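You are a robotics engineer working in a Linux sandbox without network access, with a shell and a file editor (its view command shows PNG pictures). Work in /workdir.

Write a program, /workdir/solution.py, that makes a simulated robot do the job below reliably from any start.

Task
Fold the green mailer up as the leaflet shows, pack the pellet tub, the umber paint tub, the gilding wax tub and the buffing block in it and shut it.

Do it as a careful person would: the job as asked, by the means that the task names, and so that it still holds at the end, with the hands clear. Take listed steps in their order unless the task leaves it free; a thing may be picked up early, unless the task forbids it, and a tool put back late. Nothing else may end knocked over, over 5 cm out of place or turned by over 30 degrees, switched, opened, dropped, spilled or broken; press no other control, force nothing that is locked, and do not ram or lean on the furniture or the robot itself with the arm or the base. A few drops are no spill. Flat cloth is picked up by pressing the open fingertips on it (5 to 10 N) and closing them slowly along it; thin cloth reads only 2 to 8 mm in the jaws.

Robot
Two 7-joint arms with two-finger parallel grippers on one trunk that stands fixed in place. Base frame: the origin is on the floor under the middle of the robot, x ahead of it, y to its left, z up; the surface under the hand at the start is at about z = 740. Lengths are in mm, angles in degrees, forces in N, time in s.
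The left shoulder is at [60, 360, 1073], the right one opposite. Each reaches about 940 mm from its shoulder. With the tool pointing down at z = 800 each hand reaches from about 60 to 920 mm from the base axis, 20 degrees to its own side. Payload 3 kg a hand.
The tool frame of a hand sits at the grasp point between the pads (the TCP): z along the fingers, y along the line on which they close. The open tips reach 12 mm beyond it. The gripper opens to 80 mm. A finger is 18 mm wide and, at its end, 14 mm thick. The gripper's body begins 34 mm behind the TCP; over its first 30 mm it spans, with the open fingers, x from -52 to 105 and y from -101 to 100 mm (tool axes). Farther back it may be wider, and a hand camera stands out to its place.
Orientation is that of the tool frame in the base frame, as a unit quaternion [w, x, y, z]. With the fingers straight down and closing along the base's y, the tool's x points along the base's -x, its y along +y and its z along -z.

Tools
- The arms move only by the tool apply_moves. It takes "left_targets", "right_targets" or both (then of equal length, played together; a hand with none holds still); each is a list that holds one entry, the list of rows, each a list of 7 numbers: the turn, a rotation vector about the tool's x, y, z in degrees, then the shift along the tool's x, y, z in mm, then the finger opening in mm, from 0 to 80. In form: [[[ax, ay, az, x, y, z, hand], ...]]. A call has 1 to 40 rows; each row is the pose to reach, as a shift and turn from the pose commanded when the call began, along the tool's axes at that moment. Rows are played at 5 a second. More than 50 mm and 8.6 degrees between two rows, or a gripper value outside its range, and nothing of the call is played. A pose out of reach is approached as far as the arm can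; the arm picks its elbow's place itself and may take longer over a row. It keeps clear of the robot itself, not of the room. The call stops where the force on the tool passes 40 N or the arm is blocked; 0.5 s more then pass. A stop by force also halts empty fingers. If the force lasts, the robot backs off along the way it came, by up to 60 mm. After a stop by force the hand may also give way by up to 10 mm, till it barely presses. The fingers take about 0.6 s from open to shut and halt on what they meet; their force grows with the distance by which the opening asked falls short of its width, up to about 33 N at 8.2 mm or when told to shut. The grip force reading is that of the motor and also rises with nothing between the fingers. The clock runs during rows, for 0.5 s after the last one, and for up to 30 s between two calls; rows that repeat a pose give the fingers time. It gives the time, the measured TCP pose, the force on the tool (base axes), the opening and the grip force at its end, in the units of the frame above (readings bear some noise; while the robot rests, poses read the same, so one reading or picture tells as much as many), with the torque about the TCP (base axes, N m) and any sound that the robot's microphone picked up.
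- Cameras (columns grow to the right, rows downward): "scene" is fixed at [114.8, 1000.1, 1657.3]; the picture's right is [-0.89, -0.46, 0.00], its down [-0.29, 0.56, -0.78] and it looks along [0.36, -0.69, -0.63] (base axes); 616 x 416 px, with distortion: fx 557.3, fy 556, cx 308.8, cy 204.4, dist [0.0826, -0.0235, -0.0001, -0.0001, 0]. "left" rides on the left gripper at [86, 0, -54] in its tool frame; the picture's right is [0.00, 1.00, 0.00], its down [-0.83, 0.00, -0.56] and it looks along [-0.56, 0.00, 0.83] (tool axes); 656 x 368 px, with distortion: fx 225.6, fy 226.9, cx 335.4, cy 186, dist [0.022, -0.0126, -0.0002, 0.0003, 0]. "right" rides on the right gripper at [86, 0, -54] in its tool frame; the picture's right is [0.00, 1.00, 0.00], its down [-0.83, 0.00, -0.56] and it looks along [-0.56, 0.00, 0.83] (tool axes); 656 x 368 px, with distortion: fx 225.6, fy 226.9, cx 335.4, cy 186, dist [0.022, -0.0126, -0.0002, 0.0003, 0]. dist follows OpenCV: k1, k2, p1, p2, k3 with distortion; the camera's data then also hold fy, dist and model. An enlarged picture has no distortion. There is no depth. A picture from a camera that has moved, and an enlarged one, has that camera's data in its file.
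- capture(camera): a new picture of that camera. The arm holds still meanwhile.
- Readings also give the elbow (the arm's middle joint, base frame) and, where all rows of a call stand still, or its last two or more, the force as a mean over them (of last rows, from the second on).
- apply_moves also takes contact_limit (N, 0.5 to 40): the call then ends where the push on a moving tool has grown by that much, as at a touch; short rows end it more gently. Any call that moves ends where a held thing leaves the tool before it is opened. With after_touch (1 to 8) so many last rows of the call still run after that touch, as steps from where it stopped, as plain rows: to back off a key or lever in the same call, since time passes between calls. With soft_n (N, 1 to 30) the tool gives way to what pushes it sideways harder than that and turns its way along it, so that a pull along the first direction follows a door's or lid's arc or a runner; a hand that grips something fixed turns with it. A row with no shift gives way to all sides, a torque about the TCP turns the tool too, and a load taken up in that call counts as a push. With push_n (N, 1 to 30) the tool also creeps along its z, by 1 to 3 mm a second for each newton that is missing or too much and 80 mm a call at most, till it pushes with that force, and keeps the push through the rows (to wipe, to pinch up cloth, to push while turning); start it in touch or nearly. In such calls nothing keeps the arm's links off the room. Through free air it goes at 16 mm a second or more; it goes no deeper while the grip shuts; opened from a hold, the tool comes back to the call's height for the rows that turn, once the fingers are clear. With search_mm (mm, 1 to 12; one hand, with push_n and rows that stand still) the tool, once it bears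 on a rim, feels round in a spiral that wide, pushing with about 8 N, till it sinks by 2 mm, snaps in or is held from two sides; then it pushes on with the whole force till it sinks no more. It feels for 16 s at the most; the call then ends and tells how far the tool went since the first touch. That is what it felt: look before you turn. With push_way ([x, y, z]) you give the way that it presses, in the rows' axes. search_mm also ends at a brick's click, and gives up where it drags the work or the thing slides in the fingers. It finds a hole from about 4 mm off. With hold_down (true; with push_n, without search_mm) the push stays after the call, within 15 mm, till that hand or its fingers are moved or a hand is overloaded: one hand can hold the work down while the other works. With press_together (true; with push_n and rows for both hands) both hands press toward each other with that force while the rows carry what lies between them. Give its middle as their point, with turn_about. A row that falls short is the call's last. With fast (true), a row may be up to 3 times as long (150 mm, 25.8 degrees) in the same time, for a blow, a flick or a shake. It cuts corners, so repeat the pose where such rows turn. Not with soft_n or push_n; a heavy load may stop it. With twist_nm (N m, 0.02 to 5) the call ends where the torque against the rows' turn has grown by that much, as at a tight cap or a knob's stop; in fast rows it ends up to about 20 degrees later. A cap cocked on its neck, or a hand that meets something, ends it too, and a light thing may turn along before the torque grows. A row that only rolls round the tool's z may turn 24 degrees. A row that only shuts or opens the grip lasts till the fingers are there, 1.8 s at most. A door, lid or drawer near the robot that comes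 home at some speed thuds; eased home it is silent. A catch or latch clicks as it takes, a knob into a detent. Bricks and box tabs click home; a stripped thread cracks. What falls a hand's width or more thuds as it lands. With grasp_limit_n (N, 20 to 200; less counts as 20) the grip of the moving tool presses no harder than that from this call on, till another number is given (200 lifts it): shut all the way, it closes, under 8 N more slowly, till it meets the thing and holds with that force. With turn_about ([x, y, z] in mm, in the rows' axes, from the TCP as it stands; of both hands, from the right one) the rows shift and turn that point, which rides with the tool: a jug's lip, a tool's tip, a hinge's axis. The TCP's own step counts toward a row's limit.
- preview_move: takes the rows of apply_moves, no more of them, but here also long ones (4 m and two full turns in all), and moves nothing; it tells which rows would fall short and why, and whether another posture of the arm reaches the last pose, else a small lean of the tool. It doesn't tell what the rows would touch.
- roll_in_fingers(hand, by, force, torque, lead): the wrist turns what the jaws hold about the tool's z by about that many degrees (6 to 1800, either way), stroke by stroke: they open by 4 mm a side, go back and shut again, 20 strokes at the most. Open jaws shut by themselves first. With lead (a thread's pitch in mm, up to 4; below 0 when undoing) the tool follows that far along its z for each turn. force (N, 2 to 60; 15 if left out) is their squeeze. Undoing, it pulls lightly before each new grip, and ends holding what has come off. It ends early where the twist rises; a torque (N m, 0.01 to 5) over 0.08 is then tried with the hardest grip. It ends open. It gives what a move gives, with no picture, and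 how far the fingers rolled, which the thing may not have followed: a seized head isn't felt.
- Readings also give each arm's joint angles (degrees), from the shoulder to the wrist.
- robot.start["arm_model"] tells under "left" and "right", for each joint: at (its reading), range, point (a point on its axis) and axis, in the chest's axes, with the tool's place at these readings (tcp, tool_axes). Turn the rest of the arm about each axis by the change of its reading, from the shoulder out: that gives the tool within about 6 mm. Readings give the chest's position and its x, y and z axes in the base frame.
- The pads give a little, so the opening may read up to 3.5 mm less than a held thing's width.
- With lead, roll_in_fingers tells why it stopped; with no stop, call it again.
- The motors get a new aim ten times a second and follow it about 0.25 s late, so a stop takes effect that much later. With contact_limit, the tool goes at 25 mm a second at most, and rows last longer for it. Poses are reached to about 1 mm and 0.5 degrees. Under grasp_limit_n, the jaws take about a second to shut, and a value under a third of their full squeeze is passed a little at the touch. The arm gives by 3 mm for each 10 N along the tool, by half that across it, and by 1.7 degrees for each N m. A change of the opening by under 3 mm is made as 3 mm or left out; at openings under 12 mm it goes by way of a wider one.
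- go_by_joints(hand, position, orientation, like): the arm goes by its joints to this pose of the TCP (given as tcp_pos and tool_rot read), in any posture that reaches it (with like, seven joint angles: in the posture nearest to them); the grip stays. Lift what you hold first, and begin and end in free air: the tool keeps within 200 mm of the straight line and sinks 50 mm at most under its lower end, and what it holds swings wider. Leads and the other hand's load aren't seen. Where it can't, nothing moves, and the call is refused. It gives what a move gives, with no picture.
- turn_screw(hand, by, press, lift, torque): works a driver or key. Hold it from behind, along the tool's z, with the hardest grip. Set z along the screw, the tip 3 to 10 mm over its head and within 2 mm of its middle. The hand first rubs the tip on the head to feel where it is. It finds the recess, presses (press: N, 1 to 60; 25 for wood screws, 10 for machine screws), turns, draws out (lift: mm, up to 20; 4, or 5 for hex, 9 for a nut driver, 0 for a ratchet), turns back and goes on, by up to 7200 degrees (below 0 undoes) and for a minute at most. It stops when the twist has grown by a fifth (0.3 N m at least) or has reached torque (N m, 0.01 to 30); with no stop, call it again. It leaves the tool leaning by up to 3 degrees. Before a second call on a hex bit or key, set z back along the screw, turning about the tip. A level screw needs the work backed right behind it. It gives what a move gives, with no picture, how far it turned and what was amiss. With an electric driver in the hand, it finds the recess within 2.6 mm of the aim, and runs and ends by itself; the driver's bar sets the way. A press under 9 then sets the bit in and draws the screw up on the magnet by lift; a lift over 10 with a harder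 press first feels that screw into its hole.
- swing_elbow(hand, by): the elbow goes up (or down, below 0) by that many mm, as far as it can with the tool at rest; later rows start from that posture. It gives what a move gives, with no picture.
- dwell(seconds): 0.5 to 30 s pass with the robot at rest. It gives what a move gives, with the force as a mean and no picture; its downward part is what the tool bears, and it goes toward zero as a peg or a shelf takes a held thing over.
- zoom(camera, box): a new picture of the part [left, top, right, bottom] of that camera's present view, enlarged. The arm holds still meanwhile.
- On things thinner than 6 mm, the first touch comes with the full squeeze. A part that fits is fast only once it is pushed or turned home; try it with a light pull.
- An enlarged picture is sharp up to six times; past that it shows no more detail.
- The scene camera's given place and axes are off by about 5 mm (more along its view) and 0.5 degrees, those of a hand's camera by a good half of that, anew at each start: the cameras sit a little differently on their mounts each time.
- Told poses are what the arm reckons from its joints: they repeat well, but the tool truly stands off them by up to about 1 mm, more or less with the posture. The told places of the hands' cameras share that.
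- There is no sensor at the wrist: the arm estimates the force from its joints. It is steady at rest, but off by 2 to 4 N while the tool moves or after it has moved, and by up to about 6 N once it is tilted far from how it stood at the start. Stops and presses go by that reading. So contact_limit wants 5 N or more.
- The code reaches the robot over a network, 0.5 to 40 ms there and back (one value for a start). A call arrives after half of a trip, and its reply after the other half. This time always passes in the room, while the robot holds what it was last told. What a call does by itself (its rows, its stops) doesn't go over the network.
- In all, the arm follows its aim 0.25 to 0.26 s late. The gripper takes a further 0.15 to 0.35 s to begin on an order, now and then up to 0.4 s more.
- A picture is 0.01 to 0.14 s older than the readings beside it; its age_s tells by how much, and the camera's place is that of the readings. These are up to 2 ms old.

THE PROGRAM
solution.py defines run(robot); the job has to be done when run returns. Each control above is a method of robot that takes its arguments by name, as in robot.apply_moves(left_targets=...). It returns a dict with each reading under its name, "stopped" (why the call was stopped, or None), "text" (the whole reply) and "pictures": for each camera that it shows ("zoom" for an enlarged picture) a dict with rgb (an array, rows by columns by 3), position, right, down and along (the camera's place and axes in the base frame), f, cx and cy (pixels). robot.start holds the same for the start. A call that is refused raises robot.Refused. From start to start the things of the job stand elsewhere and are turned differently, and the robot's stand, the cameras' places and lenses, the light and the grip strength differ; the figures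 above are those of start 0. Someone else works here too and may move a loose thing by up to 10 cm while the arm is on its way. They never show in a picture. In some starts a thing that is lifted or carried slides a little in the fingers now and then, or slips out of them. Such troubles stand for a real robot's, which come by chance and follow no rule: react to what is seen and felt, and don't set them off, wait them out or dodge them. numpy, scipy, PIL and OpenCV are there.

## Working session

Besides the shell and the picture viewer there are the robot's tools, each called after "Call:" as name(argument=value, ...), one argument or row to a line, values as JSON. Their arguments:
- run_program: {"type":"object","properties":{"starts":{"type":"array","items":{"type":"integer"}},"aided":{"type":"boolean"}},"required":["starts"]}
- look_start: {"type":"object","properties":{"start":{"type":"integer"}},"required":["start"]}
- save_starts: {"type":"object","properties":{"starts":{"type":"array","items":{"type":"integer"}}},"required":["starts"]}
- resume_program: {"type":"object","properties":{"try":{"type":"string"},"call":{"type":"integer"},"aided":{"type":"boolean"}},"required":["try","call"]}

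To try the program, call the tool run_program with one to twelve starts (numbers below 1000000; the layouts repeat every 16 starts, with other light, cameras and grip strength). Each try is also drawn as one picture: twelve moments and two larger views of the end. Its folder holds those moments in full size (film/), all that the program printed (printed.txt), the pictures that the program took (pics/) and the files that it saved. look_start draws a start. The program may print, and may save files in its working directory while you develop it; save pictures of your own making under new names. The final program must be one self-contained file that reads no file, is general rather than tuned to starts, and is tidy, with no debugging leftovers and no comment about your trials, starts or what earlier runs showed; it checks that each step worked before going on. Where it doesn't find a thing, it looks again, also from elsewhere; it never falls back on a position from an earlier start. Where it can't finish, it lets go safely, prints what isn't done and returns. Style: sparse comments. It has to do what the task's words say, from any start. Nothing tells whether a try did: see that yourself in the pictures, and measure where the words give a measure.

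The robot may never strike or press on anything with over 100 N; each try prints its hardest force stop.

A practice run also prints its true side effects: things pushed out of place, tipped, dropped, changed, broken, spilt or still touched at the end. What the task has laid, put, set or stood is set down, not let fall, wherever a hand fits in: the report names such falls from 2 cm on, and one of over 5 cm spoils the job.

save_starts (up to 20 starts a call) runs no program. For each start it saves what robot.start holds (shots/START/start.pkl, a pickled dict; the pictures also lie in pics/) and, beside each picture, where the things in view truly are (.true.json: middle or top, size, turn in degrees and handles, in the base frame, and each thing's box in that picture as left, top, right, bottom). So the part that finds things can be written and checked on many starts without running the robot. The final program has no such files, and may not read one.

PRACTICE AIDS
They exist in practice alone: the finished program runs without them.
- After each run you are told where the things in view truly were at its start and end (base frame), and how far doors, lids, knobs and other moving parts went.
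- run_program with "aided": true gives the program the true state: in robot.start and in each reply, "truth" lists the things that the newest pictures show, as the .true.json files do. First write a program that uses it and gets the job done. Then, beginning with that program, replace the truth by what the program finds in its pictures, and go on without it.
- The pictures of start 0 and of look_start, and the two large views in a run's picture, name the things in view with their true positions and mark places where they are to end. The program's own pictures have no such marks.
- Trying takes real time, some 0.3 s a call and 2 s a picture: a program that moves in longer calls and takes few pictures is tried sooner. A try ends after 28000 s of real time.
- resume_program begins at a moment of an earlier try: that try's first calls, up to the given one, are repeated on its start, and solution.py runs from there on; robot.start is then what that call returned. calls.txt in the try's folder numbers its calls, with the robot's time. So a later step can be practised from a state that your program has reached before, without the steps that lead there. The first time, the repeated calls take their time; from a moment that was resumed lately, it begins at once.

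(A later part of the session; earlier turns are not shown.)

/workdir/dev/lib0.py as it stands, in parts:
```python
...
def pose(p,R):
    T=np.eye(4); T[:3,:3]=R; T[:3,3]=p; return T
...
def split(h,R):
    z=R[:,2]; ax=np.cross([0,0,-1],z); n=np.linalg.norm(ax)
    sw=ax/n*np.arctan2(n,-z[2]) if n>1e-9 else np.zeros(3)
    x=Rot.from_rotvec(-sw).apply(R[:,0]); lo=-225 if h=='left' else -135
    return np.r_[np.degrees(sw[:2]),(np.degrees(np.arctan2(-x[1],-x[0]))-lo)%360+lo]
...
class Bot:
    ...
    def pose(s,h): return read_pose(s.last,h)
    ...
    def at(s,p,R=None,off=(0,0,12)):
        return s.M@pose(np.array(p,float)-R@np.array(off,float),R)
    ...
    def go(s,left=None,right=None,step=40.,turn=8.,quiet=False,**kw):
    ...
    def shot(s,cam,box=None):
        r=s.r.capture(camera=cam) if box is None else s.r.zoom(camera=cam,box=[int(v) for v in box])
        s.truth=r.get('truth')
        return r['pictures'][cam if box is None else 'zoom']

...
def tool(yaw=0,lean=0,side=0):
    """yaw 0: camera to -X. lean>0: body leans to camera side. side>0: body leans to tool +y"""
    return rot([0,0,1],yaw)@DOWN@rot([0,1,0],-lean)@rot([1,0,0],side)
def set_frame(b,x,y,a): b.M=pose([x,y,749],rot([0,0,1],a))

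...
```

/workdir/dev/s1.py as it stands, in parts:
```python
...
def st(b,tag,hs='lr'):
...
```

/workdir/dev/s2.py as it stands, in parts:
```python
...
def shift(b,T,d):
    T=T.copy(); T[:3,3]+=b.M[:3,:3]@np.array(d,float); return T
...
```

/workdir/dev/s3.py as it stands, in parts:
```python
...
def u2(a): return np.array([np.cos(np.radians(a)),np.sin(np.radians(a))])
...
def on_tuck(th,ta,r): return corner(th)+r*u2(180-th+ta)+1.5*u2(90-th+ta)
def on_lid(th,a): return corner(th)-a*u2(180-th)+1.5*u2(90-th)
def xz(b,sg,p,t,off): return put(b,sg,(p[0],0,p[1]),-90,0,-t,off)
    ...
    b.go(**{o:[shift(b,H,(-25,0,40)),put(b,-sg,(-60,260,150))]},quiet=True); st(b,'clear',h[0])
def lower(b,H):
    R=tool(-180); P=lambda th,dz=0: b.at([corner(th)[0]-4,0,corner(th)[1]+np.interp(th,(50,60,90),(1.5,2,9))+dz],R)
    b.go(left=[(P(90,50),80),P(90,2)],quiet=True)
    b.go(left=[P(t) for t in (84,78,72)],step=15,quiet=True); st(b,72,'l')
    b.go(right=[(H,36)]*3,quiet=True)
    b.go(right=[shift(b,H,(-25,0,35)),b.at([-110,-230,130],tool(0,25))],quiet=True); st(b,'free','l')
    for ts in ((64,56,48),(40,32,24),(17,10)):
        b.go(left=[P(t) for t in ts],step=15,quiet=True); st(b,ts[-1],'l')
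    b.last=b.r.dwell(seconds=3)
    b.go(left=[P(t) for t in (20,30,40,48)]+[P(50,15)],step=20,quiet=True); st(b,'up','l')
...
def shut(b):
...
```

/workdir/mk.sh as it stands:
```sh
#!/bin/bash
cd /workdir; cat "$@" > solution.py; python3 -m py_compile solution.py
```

Call:
resume_program(
  try="runs/046_start9",
  call=244,
  aided=true,
)

```text
start 9: the program crashed; ended at 524 s after 11 calls; force stops 0; side effects: kit box front is still touched; kit box flap is still touched; picture: runs/047_start9/film.png
truly, at the start (base frame, mm): green mailer middle [548.0, 164.0, 750.0], turned -89.0 degrees; pellet tub middle [699.0, 447.0, 764.0], turned -168.0 degrees; green mailer inside top [552.0, 164.0, 752.0], turned -89.0 degrees; umber paint tub middle [690.0, -82.0, 762.0], turned 137.0 degrees; gilding wax tub middle [480.0, -99.0, 760.0], turned 167.0 degrees; buffing block middle [696.0, -161.0, 760.0], turned -86.0 degrees; green mailer left outer wall middle [545.0, 291.0, 750.0], turned to 0.0 degrees (shut 90.0, open 0.0); green mailer left front ear middle [458.0, 283.0, 750.0], turned to -0.0 degrees (shut 90.0, open 0.0); green mailer left wall top middle [544.0, 324.0, 750.0], turned to -0.0 degrees (shut 90.0, open 0.0); green mailer left inner wall middle [543.0, 355.0, 750.0], turned to -0.0 degrees (shut 90.0, open 0.0); green mailer front wall middle [460.0, 162.0, 750.0], turned to 0.0 degrees (shut 90.0, open 0.0); green mailer left back ear middle [632.0, 287.0, 750.0], turned to 0.0 degrees (shut 90.0, open 0.0); green mailer right inner wall middle [552.0, -28.0, 750.0], turned to -0.0 degrees (shut 90.0, open 0.0); green mailer back wall middle [636.0, 166.0, 750.0], turned to -0.0 degrees (shut 90.0, open 0.0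); packing board middle [639.0, 166.0, 744.0], turned -89.0 degrees; green mailer right wall top middle [551.0, 4.0, 750.0], turned to -0.0 degrees (shut 90.0, open 0.0)
truly, at the end (base frame, mm): green mailer middle [635.0, 160.0, 751.0], turned -89.0 degrees; pellet tub middle [664.0, 203.0, 767.0], turned -168.0 degrees; umber paint tub middle [667.0, 157.0, 765.0], turned 64.0 degrees; gilding wax tub middle [602.0, 196.0, 763.0], turned 56.0 degrees; buffing block middle [618.0, 116.0, 763.0], turned 0.0 degrees; green mailer front wall middle [575.0, 159.0, 779.0], turned to 88.5 degrees (shut 90.0, open 0.0); green mailer tuck flap middle [594.0, 159.0, 871.0], turned to 90.0 degrees (shut 90.0, open 0.0); green mailer lid middle [653.0, 160.0, 849.0], turned to 45.1 degrees (shut 90.0, open 0.0); packing board middle [640.0, 166.0, 744.0], turned -89.0 degrees; green mailer left lid wing middle [635.0, 245.0, 835.0], turned to 94.9 degrees (shut 90.0, open 0.0); green mailer right lid wing middle [638.0, 75.0, 835.0], turned to 95.4 degrees (shut 90.0, open 0.0); green mailer left wall top middle [633.0, 255.0, 809.0], turned to 82.6 degrees (shut 90.0, open 0.0); green mailer left inner wall middle [633.0, 251.0, 781.0], turned to 96.6 degrees (shut 90.0, open 0.0); green mailer right wall top middle [636.0, 64.0, 809.0], turned to 80.1 degrees (shut 90.0, open 0.0); green mailer right inner wall middle [636.0, 68.0, 781.0], turned to 99.1 degrees (shut 90.0, open 0.0); green mailer left outer wall middle [633.0, 258.0, 780.0], turned to 89.6 degrees (shut 90.0, open 0.0)
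truly, parts that move: green mailer left outer wall turns from 90 (shut) to 0 (open) degrees: 0 at the start, 0 to 89.6 on the way, 89.6 at the end; green mailer left front ear turns from 90 (shut) to 0 (open) degrees: -0 at the start, -0 to -0 on the way, -0 at the end; green mailer left wall top turns from 90 (shut) to 0 (open) degrees: -0 at the start, -0 to 82.6 on the way, 82.6 at the end; green mailer left inner wall turns from 90 (shut) to 0 (open) degrees: -0 at the start, -0 to 96.6 on the way, 96.6 at the end; green mailer front wall turns from 90 (shut) to 0 (open) degrees: 0 at the start, 0 to 89.8 on the way, 88.5 at the end; green mailer left back ear turns from 90 (shut) to 0 (open) degrees: 0 at the start, 0 to 0 on the way, 0 at the end; green mailer right inner wall turns from 90 (shut) to 0 (open) degrees: -0 at the start, -0 to 100.4 on the way, 99.1 at the end; green mailer back wall turns from 90 (shut) to 0 (open) degrees: -0 at the start, -0 to 91.3 on the way, 90.6 at the end
# 72 M[-1  0  1]y0t0 BW=91 FW=89 L=11 TF=75 l[ 20   0 173]F[4 0 1] 85/101
# free M[-3  0  1]y-1t0 BW=91 FW=89 L=9 TF=80 l[ 20   0 173]F[2 1 2] 130/183
# 48 M[ 7 -2  1]y-1t0 BW=91 FW=89 L=38 TF=76 l[-21   0 147]F[-2  1  6] 89/155
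# 24 M[10 -3  1]y0t0 FW=89 L=61 TF=72 l[-49   0 108]F[0 0 4] 61/122
# 10 M[29 -3  1]y0t0 FW=89 L=34 TF=66 l[-57   0  80]F[ 0 -1  2] 56/108
# up M[29 -3  1]y0t0 BW=91 FW=89 L=22 TF=62 l[-18   0 164]F[ 0  0 -1] 95/156
SHORT left 14.9 0.6
SHORT right 101.2 1.2
Traceback (most recent call last):
  File "solution.py", line 410, in run
    shut(b)
    ~~~~^^^
  File "solution.py", line 390, in shut
    b.go(left=[B(40,3),B(34,1)],right=[(A((-130,120)),60),A((-95,95))],quiet=True); st(b,'back'); b.shot('right')
    ~~~~^^^^^^^^^^^^^^^^^^^^^^^^^^^^^^^^^^^^^^^^^^^^^^^^^^^^^^^^^^^^^^^^^^^^^^^^^^
  File "solution.py", line 90, in go
    if (d>6+0.5*np.linalg.norm(s.force(h)) or an>6) and 'push_n' not in kw and not r['stopped']: print('SHORT',h,round(d,1),round(an,1)); s.cmd[h]=s.pose(h) if 'out of reach' in r['text'] else s.cmd[h]; assert d<25 and an<15,r['text'][-300:]
                                                                                                                                                                                                                  ^^^^^^^^^^^^^^
AssertionError: would meet the other arm; short by 17.0 mm and 0.0 degrees)
left joints allow a turn about the tool's z of: [100.0, -170.0]
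right joints allow a turn about the tool's z of: [30.0, -30.0]
chest position: [-0.2, 0.1, 1073.0]
chest axes: [[1.0, 0.0001, 0.0002], [-0.0001, 1.0, 0.0], [-0.0002, 0.0, 1.0]]
```

View /workdir/runs/047_start9/film.png

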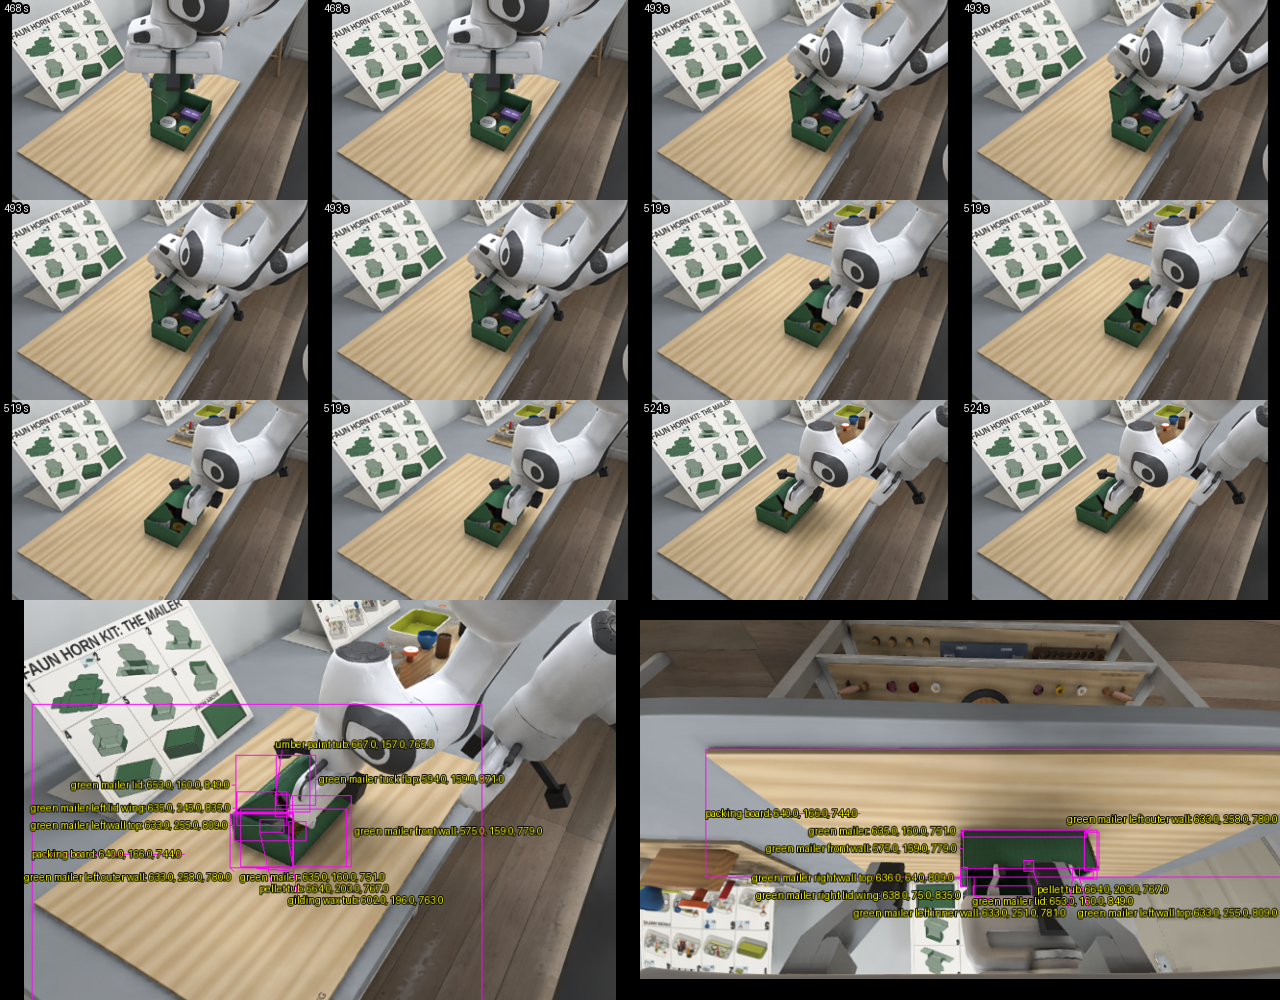

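```bash
cd /workdir
python3 - <<'E'
s=open('dev/s3.py').read()
i=s.index('def lower')
s=s[:i]+'''def shut(b,H):
    B=lambda th,d,dz=0: b.at([on_lid(th,114.4-d)[0],0,on_lid(th,114.4-d)[1]+dz],tool(-180,18),(-9,0,12))
    A=lambda p: b.at([p[0],-10,p[1]],tool(0,45),(-9,0,12))
    b.go(right=[(H,36)]*3,quiet=True)
    b.go(right=[shift(b,H,(-28,0,38)),(shift(b,H,(-70,0,40)),60),A((-85,54)),A((-61,54))],left=[(b.at([70,0,240],tool(-150)),70),B(100,150),B(98,104)],quiet=True); st(b,'ready')
    for ts in (((90,104),(82,102),(74,100)),((66,88),(58,72),(52,60))):
        b.go(left=[B(*t) for t in ts],step=15,quiet=True); st(b,ts[-1])
    b.go(right=[A((-110,60))],quiet=True)
    b.go(left=[B(44,50),B(34,45)],step=10,quiet=True); st(b,34)
    b.go(right=[A((-115,125)),A(on_tuck(36,45,42))],quiet=True); b.shot('right')
    for ta in (65,80,92,103,114):
        b.go(right=[A(on_tuck(36,ta,42))]*2,step=8,quiet=True); st(b,ta)
    p=on_tuck(36,114,42)
    for th,z in ((26,78),(20,76),(14,76),(10,76)):
        b.go(left=[B(th,45)]*2,right=[A((p[0]-2,z))]*2,step=5,quiet=True); st(b,th)
    b.go(right=[A((-70,76)),A((-110,90))],step=10,quiet=True); st(b,'off'); b.shot('right')
    b.go(right=b.at([-110,-230,130],tool(0,25)),left=[B(10,45,60)],quiet=True); st(b,'up')
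    P=lambda z: b.at([-40,0,z],tool(-180))
    b.go(left=[P(130),P(95)],quiet=True)
    for z in (75,64,59,56):
        b.go(left=[P(z)]*2,step=6,quiet=True); st(b,z,'l')
    b.last=b.r.dwell(seconds=4)
    b.go(left=[P(70),P(160)],quiet=True); st(b,'done','l')
    b.last=b.r.dwell(seconds=5); st(b,'done','l')
'''
open('dev/s3.py','w').write(s)
E
cat > dev/e8.py <<'E'

HIDE='LIW LOW LWT RIW RWT ROW RBE LBE LFE RFE LLW RLW'.split()
def run(robot):
    b=Bot(robot); set_frame(b,491.5,159.5,1)
    shut(b,b.pose('right'))
    b.shot('right'); b.shot('left')
E
./mk.sh dev/lib0.py dev/s1.py dev/s2.py dev/s3.py dev/e8.py
```

```text
(no output)
```

Call:
resume_program(
  try="runs/046_start9",
  call=244,
  aided=true,
)

```text
start 9: the program ran to its end; ended at 548 s after 30 calls; force stops 1, the hardest at 40 N; side effects: kit box on the floor; kit pellets on the floor; kit umber on the floor; picture: runs/048_start9/film.png
truly, at the start (base frame, mm): green mailer middle [548.0, 164.0, 750.0], turned -89.0 degrees; pellet tub middle [699.0, 447.0, 764.0], turned -168.0 degrees; green mailer inside top [552.0, 164.0, 752.0], turned -89.0 degrees; umber paint tub middle [690.0, -82.0, 762.0], turned 137.0 degrees; gilding wax tub middle [480.0, -99.0, 760.0], turned 167.0 degrees; buffing block middle [696.0, -161.0, 760.0], turned -86.0 degrees; green mailer left outer wall middle [545.0, 291.0, 750.0], turned to 0.0 degrees (shut 90.0, open 0.0); green mailer left front ear middle [458.0, 283.0, 750.0], turned to -0.0 degrees (shut 90.0, open 0.0); green mailer left wall top middle [544.0, 324.0, 750.0], turned to -0.0 degrees (shut 90.0, open 0.0); green mailer left inner wall middle [543.0, 355.0, 750.0], turned to -0.0 degrees (shut 90.0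, open 0.0); green mailer front wall middle [460.0, 162.0, 750.0], turned to 0.0 degrees (shut 90.0, open 0.0); green mailer left back ear middle [632.0, 287.0, 750.0], turned to 0.0 degrees (shut 90.0, open 0.0); green mailer right inner wall middle [552.0, -28.0, 750.0], turned to -0.0 degrees (shut 90.0, open 0.0); green mailer back wall middle [636.0, 166.0, 750.0], turned to -0.0 degrees (shut 90.0, open 0.0); packing board middle [639.0, 166.0, 744.0], turned -89.0 degrees; green mailer right wall top middle [551.0, 4.0, 750.0], turned to -0.0 degrees (shut 90.0, open 0.0)
truly, at the end (base frame, mm): packing board middle [640.0, 166.0, 744.0], turned -89.0 degrees
truly, parts that move: green mailer left outer wall turns from 90 (shut) to 0 (open) degrees: 0 at the start, 0 to 0 on the way, 0 at the end; green mailer left front ear turns from 90 (shut) to 0 (open) degrees: -0 at the start, -0 to -0 on the way, -0 at the end; green mailer left wall top turns from 90 (shut) to 0 (open) degrees: -0 at the start, -0 to 82.6 on the way, 82.6 at the end; green mailer left inner wall turns from 90 (shut) to 0 (open) degrees: -0 at the start, -0 to 96.6 on the way, 96.6 at the end; green mailer front wall turns from 90 (shut) to 0 (open) degrees: 0 at the start, 0 to 91.3 on the way, 90.7 at the end; green mailer left back ear turns from 90 (shut) to 0 (open) degrees: 0 at the start, 0 to 89.5 on the way, 89.5 at the end; green mailer right inner wall turns from 90 (shut) to 0 (open) degrees: -0 at the start, -0 to 100.1 on the way, 98.8 at the end; green mailer back wall turns from 90 (shut) to 0 (open) degrees: -0 at the start, -0 to 91.3 on the way, 91.2 at the end
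# ready M[ 1 -1  1]y0t0 FW=89 L=-1 TF=58 l[ 84   0 159]F[0 0 0] r[-67 -11  48]F[ 0  1 -2] 154/175
# (74, 100) M[ 0 -1  4]y0t2 FW=91 L=11 TF=58 l[ 42   0 153]F[3 0 2] r[-68 -11  47]F[-1  0 -2] 118/166
# (52, 60) M[-2 -1  1]y0t0 BW=91 FW=91 L=32 TF=58 l[ 33   0 106]F[2 1 7] r[-68 -12  48]F[-2 -1 -2] 84/150
# 34 M[-6 -1  1]y0t0 BW=91 FW=91 L=45 TF=58 l[33  0 86]F[2 0 9] r[-116  -11   54]F[ 0  1 -2] 121/167
# 65 M[-8 -1  1]y0t0 BW=91 FW=91 L=43 TF=60 l[33 -1 85]F[2 0 7] r[-77 -11 101]F[ 0  0 -2] 78/112
# 80 M[-8 -1  1]y0t0 BW=91 FW=91 L=43 TF=60 l[33 -1 85]F[1 0 7] r[-71 -11  92]F[ 0  1 -1] 71/116
# 92 M[-8 -1  1]y0t0 BW=91 FW=91 L=43 TF=60 l[33 -1 85]F[2 0 7] r[-65 -12  86]F[-1  1 -3] 65/117
# 103 M[-8 -1  1]y0t0 BW=91 FW=91 L=42 TF=62 l[33 -1 85]F[2 0 7] r[-57 -11  82]F[ 0  1 -3] 59/116
# 114 M[-8 -1  1]y0t0 BW=91 FW=91 L=39 TF=72 l[34 -1 87]F[ 4 -1  8] r[-50 -11  79]F[-4  2 -2] 53/113
# 26 M[-9 -1  1]y0t0 BW=91 FW=91 L=42 TF=74 l[32  0 85]F[ 6  0 16] r[-52 -11  71]F[-4 -1 -4] 53/117
# 20 M[-9 -1  1]y0t0 BW=91 FW=91 L=43 TF=74 l[31  0 84]F[ 5  3 25] r[-54 -11  69]F[-7 -3 -5] 55/119
# 14 M[-9 -1  1]y0t0 BW=91 FW=91 L=44 TF=72 l[31 -1 84]F[ 6  3 34] r[-55 -11  69]F[-8 -4 -6] 55/120
  >> stopped in row 2 (left hand): the force on the tool passed its limit at 40 N (the readings are from after the stop); the commanded pose is now the measured one
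# 10 M[-11  -1   1]y0t0 BW=91 FW=91 L=41 TF=68 l[32 -1 84]F[ 1 -1  2] r[-54 -12  69]F[ 1 -1 -1] 56/121
# off M[-14  -1   1]y0t0 BW=91 FW=91 L=37 TF=66 l[32 -1 84]F[ 2 -1  2] r[-117   -9   83]F[ 0  1 -3] 116/151
# up M[-22  -1   1]y0t0 BW=91 L=24 TF=66 l[ 23   0 125]F[ 1  0 -1] r[-110 -228  130]F[-2  0 -2] 144/191
# 75 M[-90  -1   0]y0t14 BW=91 L=24 TF=66 l[-40  -1  74]F[-1  0  1] 69/115
# 64 M[-223    0 -570]y5t124  l[-40   0  64]F[-2  0  2] 72/113
  >> heard: thud, thud, thud, thud
# 59 M[ -43   78 -748]y-24t0  l[-40   0  58]F[-1  0  2] 73/112
# 56 M[ -43   78 -748]y-24t0  l[-40   0  55]F[-2  0  2] 75/112
# done M[ -43   78 -748]y-24t0  l[-40   0 159]F[0 2 0] 76/140
# done M[ -43   78 -748]y-24t0  l[-40   0 159]F[0 2 0] 76/140
```

```bash
cd /workdir
python3 - <<'E'
s=open('dev/s3.py').read()
i=s.index('def shut')
s=s[:i]+'''def front_pose(b,p): return b.at([p[0],-10,p[1]],tool(0,45),(-9,0,12))
def lower(b,H):
    B=lambda th,d=98,dz=0: b.at([on_lid(th,114.4-d)[0],0,on_lid(th,114.4-d)[1]+dz],tool(-180,18),(-9,0,12))
    A=lambda p: front_pose(b,p)
    b.go(right=[(H,36)]*3,quiet=True)
    b.go(right=[shift(b,H,(-28,0,38)),(shift(b,H,(-70,0,40)),60),A((-85,54)),A((-60,54))],left=[(b.at([70,0,240],tool(-150)),70),B(100,150),B(98,104)],quiet=True); st(b,'ready')
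    b.go(left=[B(90,104),B(82,102),B(74,100),B(66,96),B(58,94),B(49,92)],step=15,quiet=True); st(b,49)
    b.go(right=[A((-120,60))],quiet=True)
    b.go(left=[B(t,90) for t in (40,30,20,12,5)],step=15,quiet=True); st(b,5)
    b.last=b.r.dwell(seconds=4)
    b.go(left=[B(t,90) for t in (15,27,40)]+[B(45,90,25)],step=20,quiet=True); st(b,'up')
def cap(b,th,dx=0,dz=0):
    be=.42*th-1; a=u2(90-be); f=u2(180-be); n=u2(90-th)
    T=np.array([0,0.])
    for _ in range(4):
        s=np.clip((61-T[1])/a[1],0,36)
        T[0]=60.5+dx+max(14*-f[0],(14+s/3)*-f[0]-s*a[0])
        T[1]+=(1.5-(T+46*a+98*f-[59,59.5])@n)/n[1]
    return xz(b,1,T+[0,dz],-be,(0,0,12))
def shut(b):
    A=lambda p: front_pose(b,p)
    b.go(left=[(b.at([60,0,170],tool(-135)),0),cap(b,40,10,50),cap(b,40,8)],quiet=True)
    b.go(left=[cap(b,33,1)],right=[A((-130,125)),A(on_tuck(34,40,33))],quiet=True); st(b,'cap'); b.shot('right')
    for ta in (65,80,92,103,114):
        b.go(right=[A(on_tuck(34,ta,33))]*2,step=8,quiet=True); st(b,ta)
    for th,ta,r in ((27,114,33),(22,113,30),(17,110,24)):
        b.go(left=[cap(b,th,1)]*2,right=[A(on_tuck(th,ta,r))]*2,step=5,quiet=True); st(b,th)
    b.go(right=[A((-70,73)),A((-110,80))],step=10,quiet=True); st(b,'off'); b.shot('right')
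    for th in (10,4,0,-3):
        b.go(left=[cap(b,th,2)]*2,step=5,quiet=True); st(b,th,'l')
    b.last=b.r.dwell(seconds=4)
    b.go(left=[cap(b,0,6,10),cap(b,0,8,100)],quiet=True); st(b,'done','l')
    b.last=b.r.dwell(seconds=5); st(b,'done','l')
'''
open('dev/s3.py','w').write(s)
E
sed -i "s/    shut(b,b.pose('right'))/    lower(b,b.pose('right')); shut(b)/" dev/e8.py
./mk.sh dev/lib0.py dev/s1.py dev/s2.py dev/s3.py dev/e8.py
```

```text
(no output)
```

Call:
resume_program(
  try="runs/046_start9",
  call=244,
  aided=true,
)

```text
start 9: the program ran to its end; ended at 552 s after 29 calls; force stops 1, the hardest at 48 N; side effects: none; picture: runs/049_start9/film.png
truly, at the start (base frame, mm): green mailer middle [548.0, 164.0, 750.0], turned -89.0 degrees; pellet tub middle [699.0, 447.0, 764.0], turned -168.0 degrees; green mailer inside top [552.0, 164.0, 752.0], turned -89.0 degrees; umber paint tub middle [690.0, -82.0, 762.0], turned 137.0 degrees; gilding wax tub middle [480.0, -99.0, 760.0], turned 167.0 degrees; buffing block middle [696.0, -161.0, 760.0], turned -86.0 degrees; green mailer left outer wall middle [545.0, 291.0, 750.0], turned to 0.0 degrees (shut 90.0, open 0.0); green mailer left front ear middle [458.0, 283.0, 750.0], turned to -0.0 degrees (shut 90.0, open 0.0); green mailer left wall top middle [544.0, 324.0, 750.0], turned to -0.0 degrees (shut 90.0, open 0.0); green mailer left inner wall middle [543.0, 355.0, 750.0], turned to -0.0 degrees (shut 90.0, open 0.0); green mailer front wall middle [460.0, 162.0, 750.0], turned to 0.0 degrees (shut 90.0, open 0.0); green mailer left back ear middle [632.0, 287.0, 750.0], turned to 0.0 degrees (shut 90.0, open 0.0); green mailer right inner wall middle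 [552.0, -28.0, 750.0], turned to -0.0 degrees (shut 90.0, open 0.0); green mailer back wall middle [636.0, 166.0, 750.0], turned to -0.0 degrees (shut 90.0, open 0.0); packing board middle [639.0, 166.0, 744.0], turned -89.0 degrees; green mailer right wall top middle [551.0, 4.0, 750.0], turned to -0.0 degrees (shut 90.0, open 0.0)
truly, at the end (base frame, mm): green mailer middle [498.0, 160.0, 750.0], turned -89.0 degrees; gilding wax tub middle [469.0, 197.0, 763.0], turned 56.0 degrees; buffing block middle [485.0, 117.0, 763.0], turned 2.0 degrees; green mailer tuck flap middle [438.0, 159.0, 867.0], turned to 52.7 degrees (shut 90.0, open 0.0); green mailer lid middle [509.0, 161.0, 842.0], turned to 53.3 degrees (shut 90.0, open 0.0); green mailer front wall middle [440.0, 159.0, 779.0], turned to 91.0 degrees (shut 90.0, open 0.0); green mailer back wall middle [557.0, 162.0, 780.0], turned to 91.3 degrees (shut 90.0, open 0.0); green mailer right lid wing middle [497.0, 75.0, 825.0], turned to 95.5 degrees (shut 90.0, open 0.0); green mailer left lid wing middle [494.0, 246.0, 825.0], turned to 95.0 degrees (shut 90.0, open 0.0); packing board middle [640.0, 166.0, 744.0], turned -89.0 degrees; green mailer right wall top middle [500.0, 65.0, 809.0], turned to 80.4 degrees (shut 90.0, open 0.0); green mailer left wall top middle [496.0, 256.0, 809.0], turned to 82.7 degrees (shut 90.0, open 0.0); green mailer right inner wall middle [500.0, 69.0, 781.0], turned to 98.8 degrees (shut 90.0, open 0.0); green mailer left inner wall middle [497.0, 252.0, 781.0], turned to 96.6 degrees (shut 90.0, open 0.0); green mailer right outer wall middle [500.0, 62.0, 780.0], turned to 89.6 degrees (shut 90.0, open 0.0); green mailer left outer wall middle [496.0, 259.0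, 780.0], turned to 89.6 degrees (shut 90.0, open 0.0)
truly, parts that move: green mailer left outer wall turns from 90 (shut) to 0 (open) degrees: 0 at the start, 0 to 89.6 on the way, 89.6 at the end; green mailer left front ear turns from 90 (shut) to 0 (open) degrees: -0 at the start, -0 to -0 on the way, -0 at the end; green mailer left wall top turns from 90 (shut) to 0 (open) degrees: -0 at the start, -0 to 82.7 on the way, 82.7 at the end; green mailer left inner wall turns from 90 (shut) to 0 (open) degrees: -0 at the start, -0 to 96.6 on the way, 96.6 at the end; green mailer front wall turns from 90 (shut) to 0 (open) degrees: 0 at the start, 0 to 91.3 on the way, 91 at the end; green mailer left back ear turns from 90 (shut) to 0 (open) degrees: 0 at the start, 0 to 89.5 on the way, 89.5 at the end; green mailer right inner wall turns from 90 (shut) to 0 (open) degrees: -0 at the start, -0 to 100.1 on the way, 98.8 at the end; green mailer back wall turns from 90 (shut) to 0 (open) degrees: -0 at the start, -0 to 91.3 on the way, 91.3 at the end
# ready M[ 2 -1  1]y0t0 FW=90 L=-1 TF=58 l[ 84   0 159]F[0 0 0] r[-67 -11  47]F[ 1  0 -3] 154/176
# 49 M[ 0 -1  4]y0t2 BW=91 FW=91 L=37 TF=58 l[  9   0 127]F[5 1 2] r[-67 -11  47]F[-2  0 -2] 76/128
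# 5 M[-18   0   1]y0t0 BW=91 FW=91 L=86 TF=57 l[-22   0  66]F[-1 -2  8] r[-126  -11   53]F[-1  0 -1] 74/133
# up M[-18   0   1]y0t0 BW=91 FW=91 L=51 TF=57 l[  6   0 146]F[ 0  0 -1] r[-126  -11   53]F[-1  0 -2] 128/161
# cap M[-6  1  1]y0t0 BW=91 FW=91 L=50 TF=68 l[78  0 38]F[ 0  0 -1] r[-75 -10 115]F[-1  0 -2] 82/90
# 65 M[-1  1  1]y0t0 BW=91 FW=91 L=55 TF=73 l[78  1 38]F[ 0  0 -1] r[-72 -11 101]F[-2  0  0] 74/93
# 80 M[4 0 1]y0t0 BW=91 FW=91 L=57 TF=74 l[78  1 38]F[ 0  0 -1] r[-67 -11  94]F[-2  1 -1] 67/93
# 92 M[6 0 1]y0t0 BW=91 FW=91 L=58 TF=83 l[78  1 38]F[ 1  0 -1] r[-61 -11  90]F[-3  2  0] 62/92
# 103 M[6 0 1]y0t0 BW=90 FW=91 L=58 TF=94 l[78  1 38]F[ 2  0 -1] r[-56 -11  87]F[-2  0  0] 55/89
# 114 M[6 0 1]y0t0 BW=90 FW=91 L=56 TF=104 l[78  1 38]F[ 2  0 -1] r[-51 -10  85]F[-5  0 -1] 50/87
# 27 M[8 0 1]y0t0 BW=90 FW=91 L=62 TF=102 l[81  1 33]F[2 0 4] r[-53 -11  72]F[-2  2 -1] 51/89
# 22 M[8 0 1]y0t0 BW=90 FW=90 L=64 TF=100 l[82  0 32]F[ 0  0 10] r[-55 -11  66]F[-5  1  0] 51/90
# 17 M[8 0 1]y0t0 BW=89 FW=88 L=66 TF=96 l[84  0 33]F[ 0 -1 17] r[-58 -11  62]F[-2  1 -2] 54/94
# off M[8 0 1]y0t0 BW=89 FW=87 L=66 TF=94 l[84  0 33]F[ 0  0 16] r[-117  -11   73]F[ 0  1 -3] 112/132
# 10 M[8 0 1]y0t0 BW=86 FW=84 L=70 TF=88 l[87  0 33]F[ 0  2 26] 113/129
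# 4 M[8 0 1]y0t0 BW=85 FW=84 L=71 TF=86 l[90  1 36]F[ 0  1 34] 113/126
  >> stopped in row 2 (left hand): the force on the tool passed its limit at 48 N (the readings are from after the stop); the commanded pose is now the measured one
# 0 M[8 0 1]y0t0 BW=90 FW=89 L=63 TF=66 l[93  0 37]F[0 1 1] 114/128
# -3 M[8 0 1]y0t0 BW=91 FW=91 L=86 TF=51 l[92  0 20]F[ 5  0 13] 107/90
# done M[7 0 1]y0t0 BW=91 FW=91 L=53 TF=53 l[ 94   0 116]F[0 1 0] 111/156
# done M[7 0 1]y0t0 BW=91 FW=91 L=53 TF=53 l[ 94   0 116]F[0 1 0] 111/156
```

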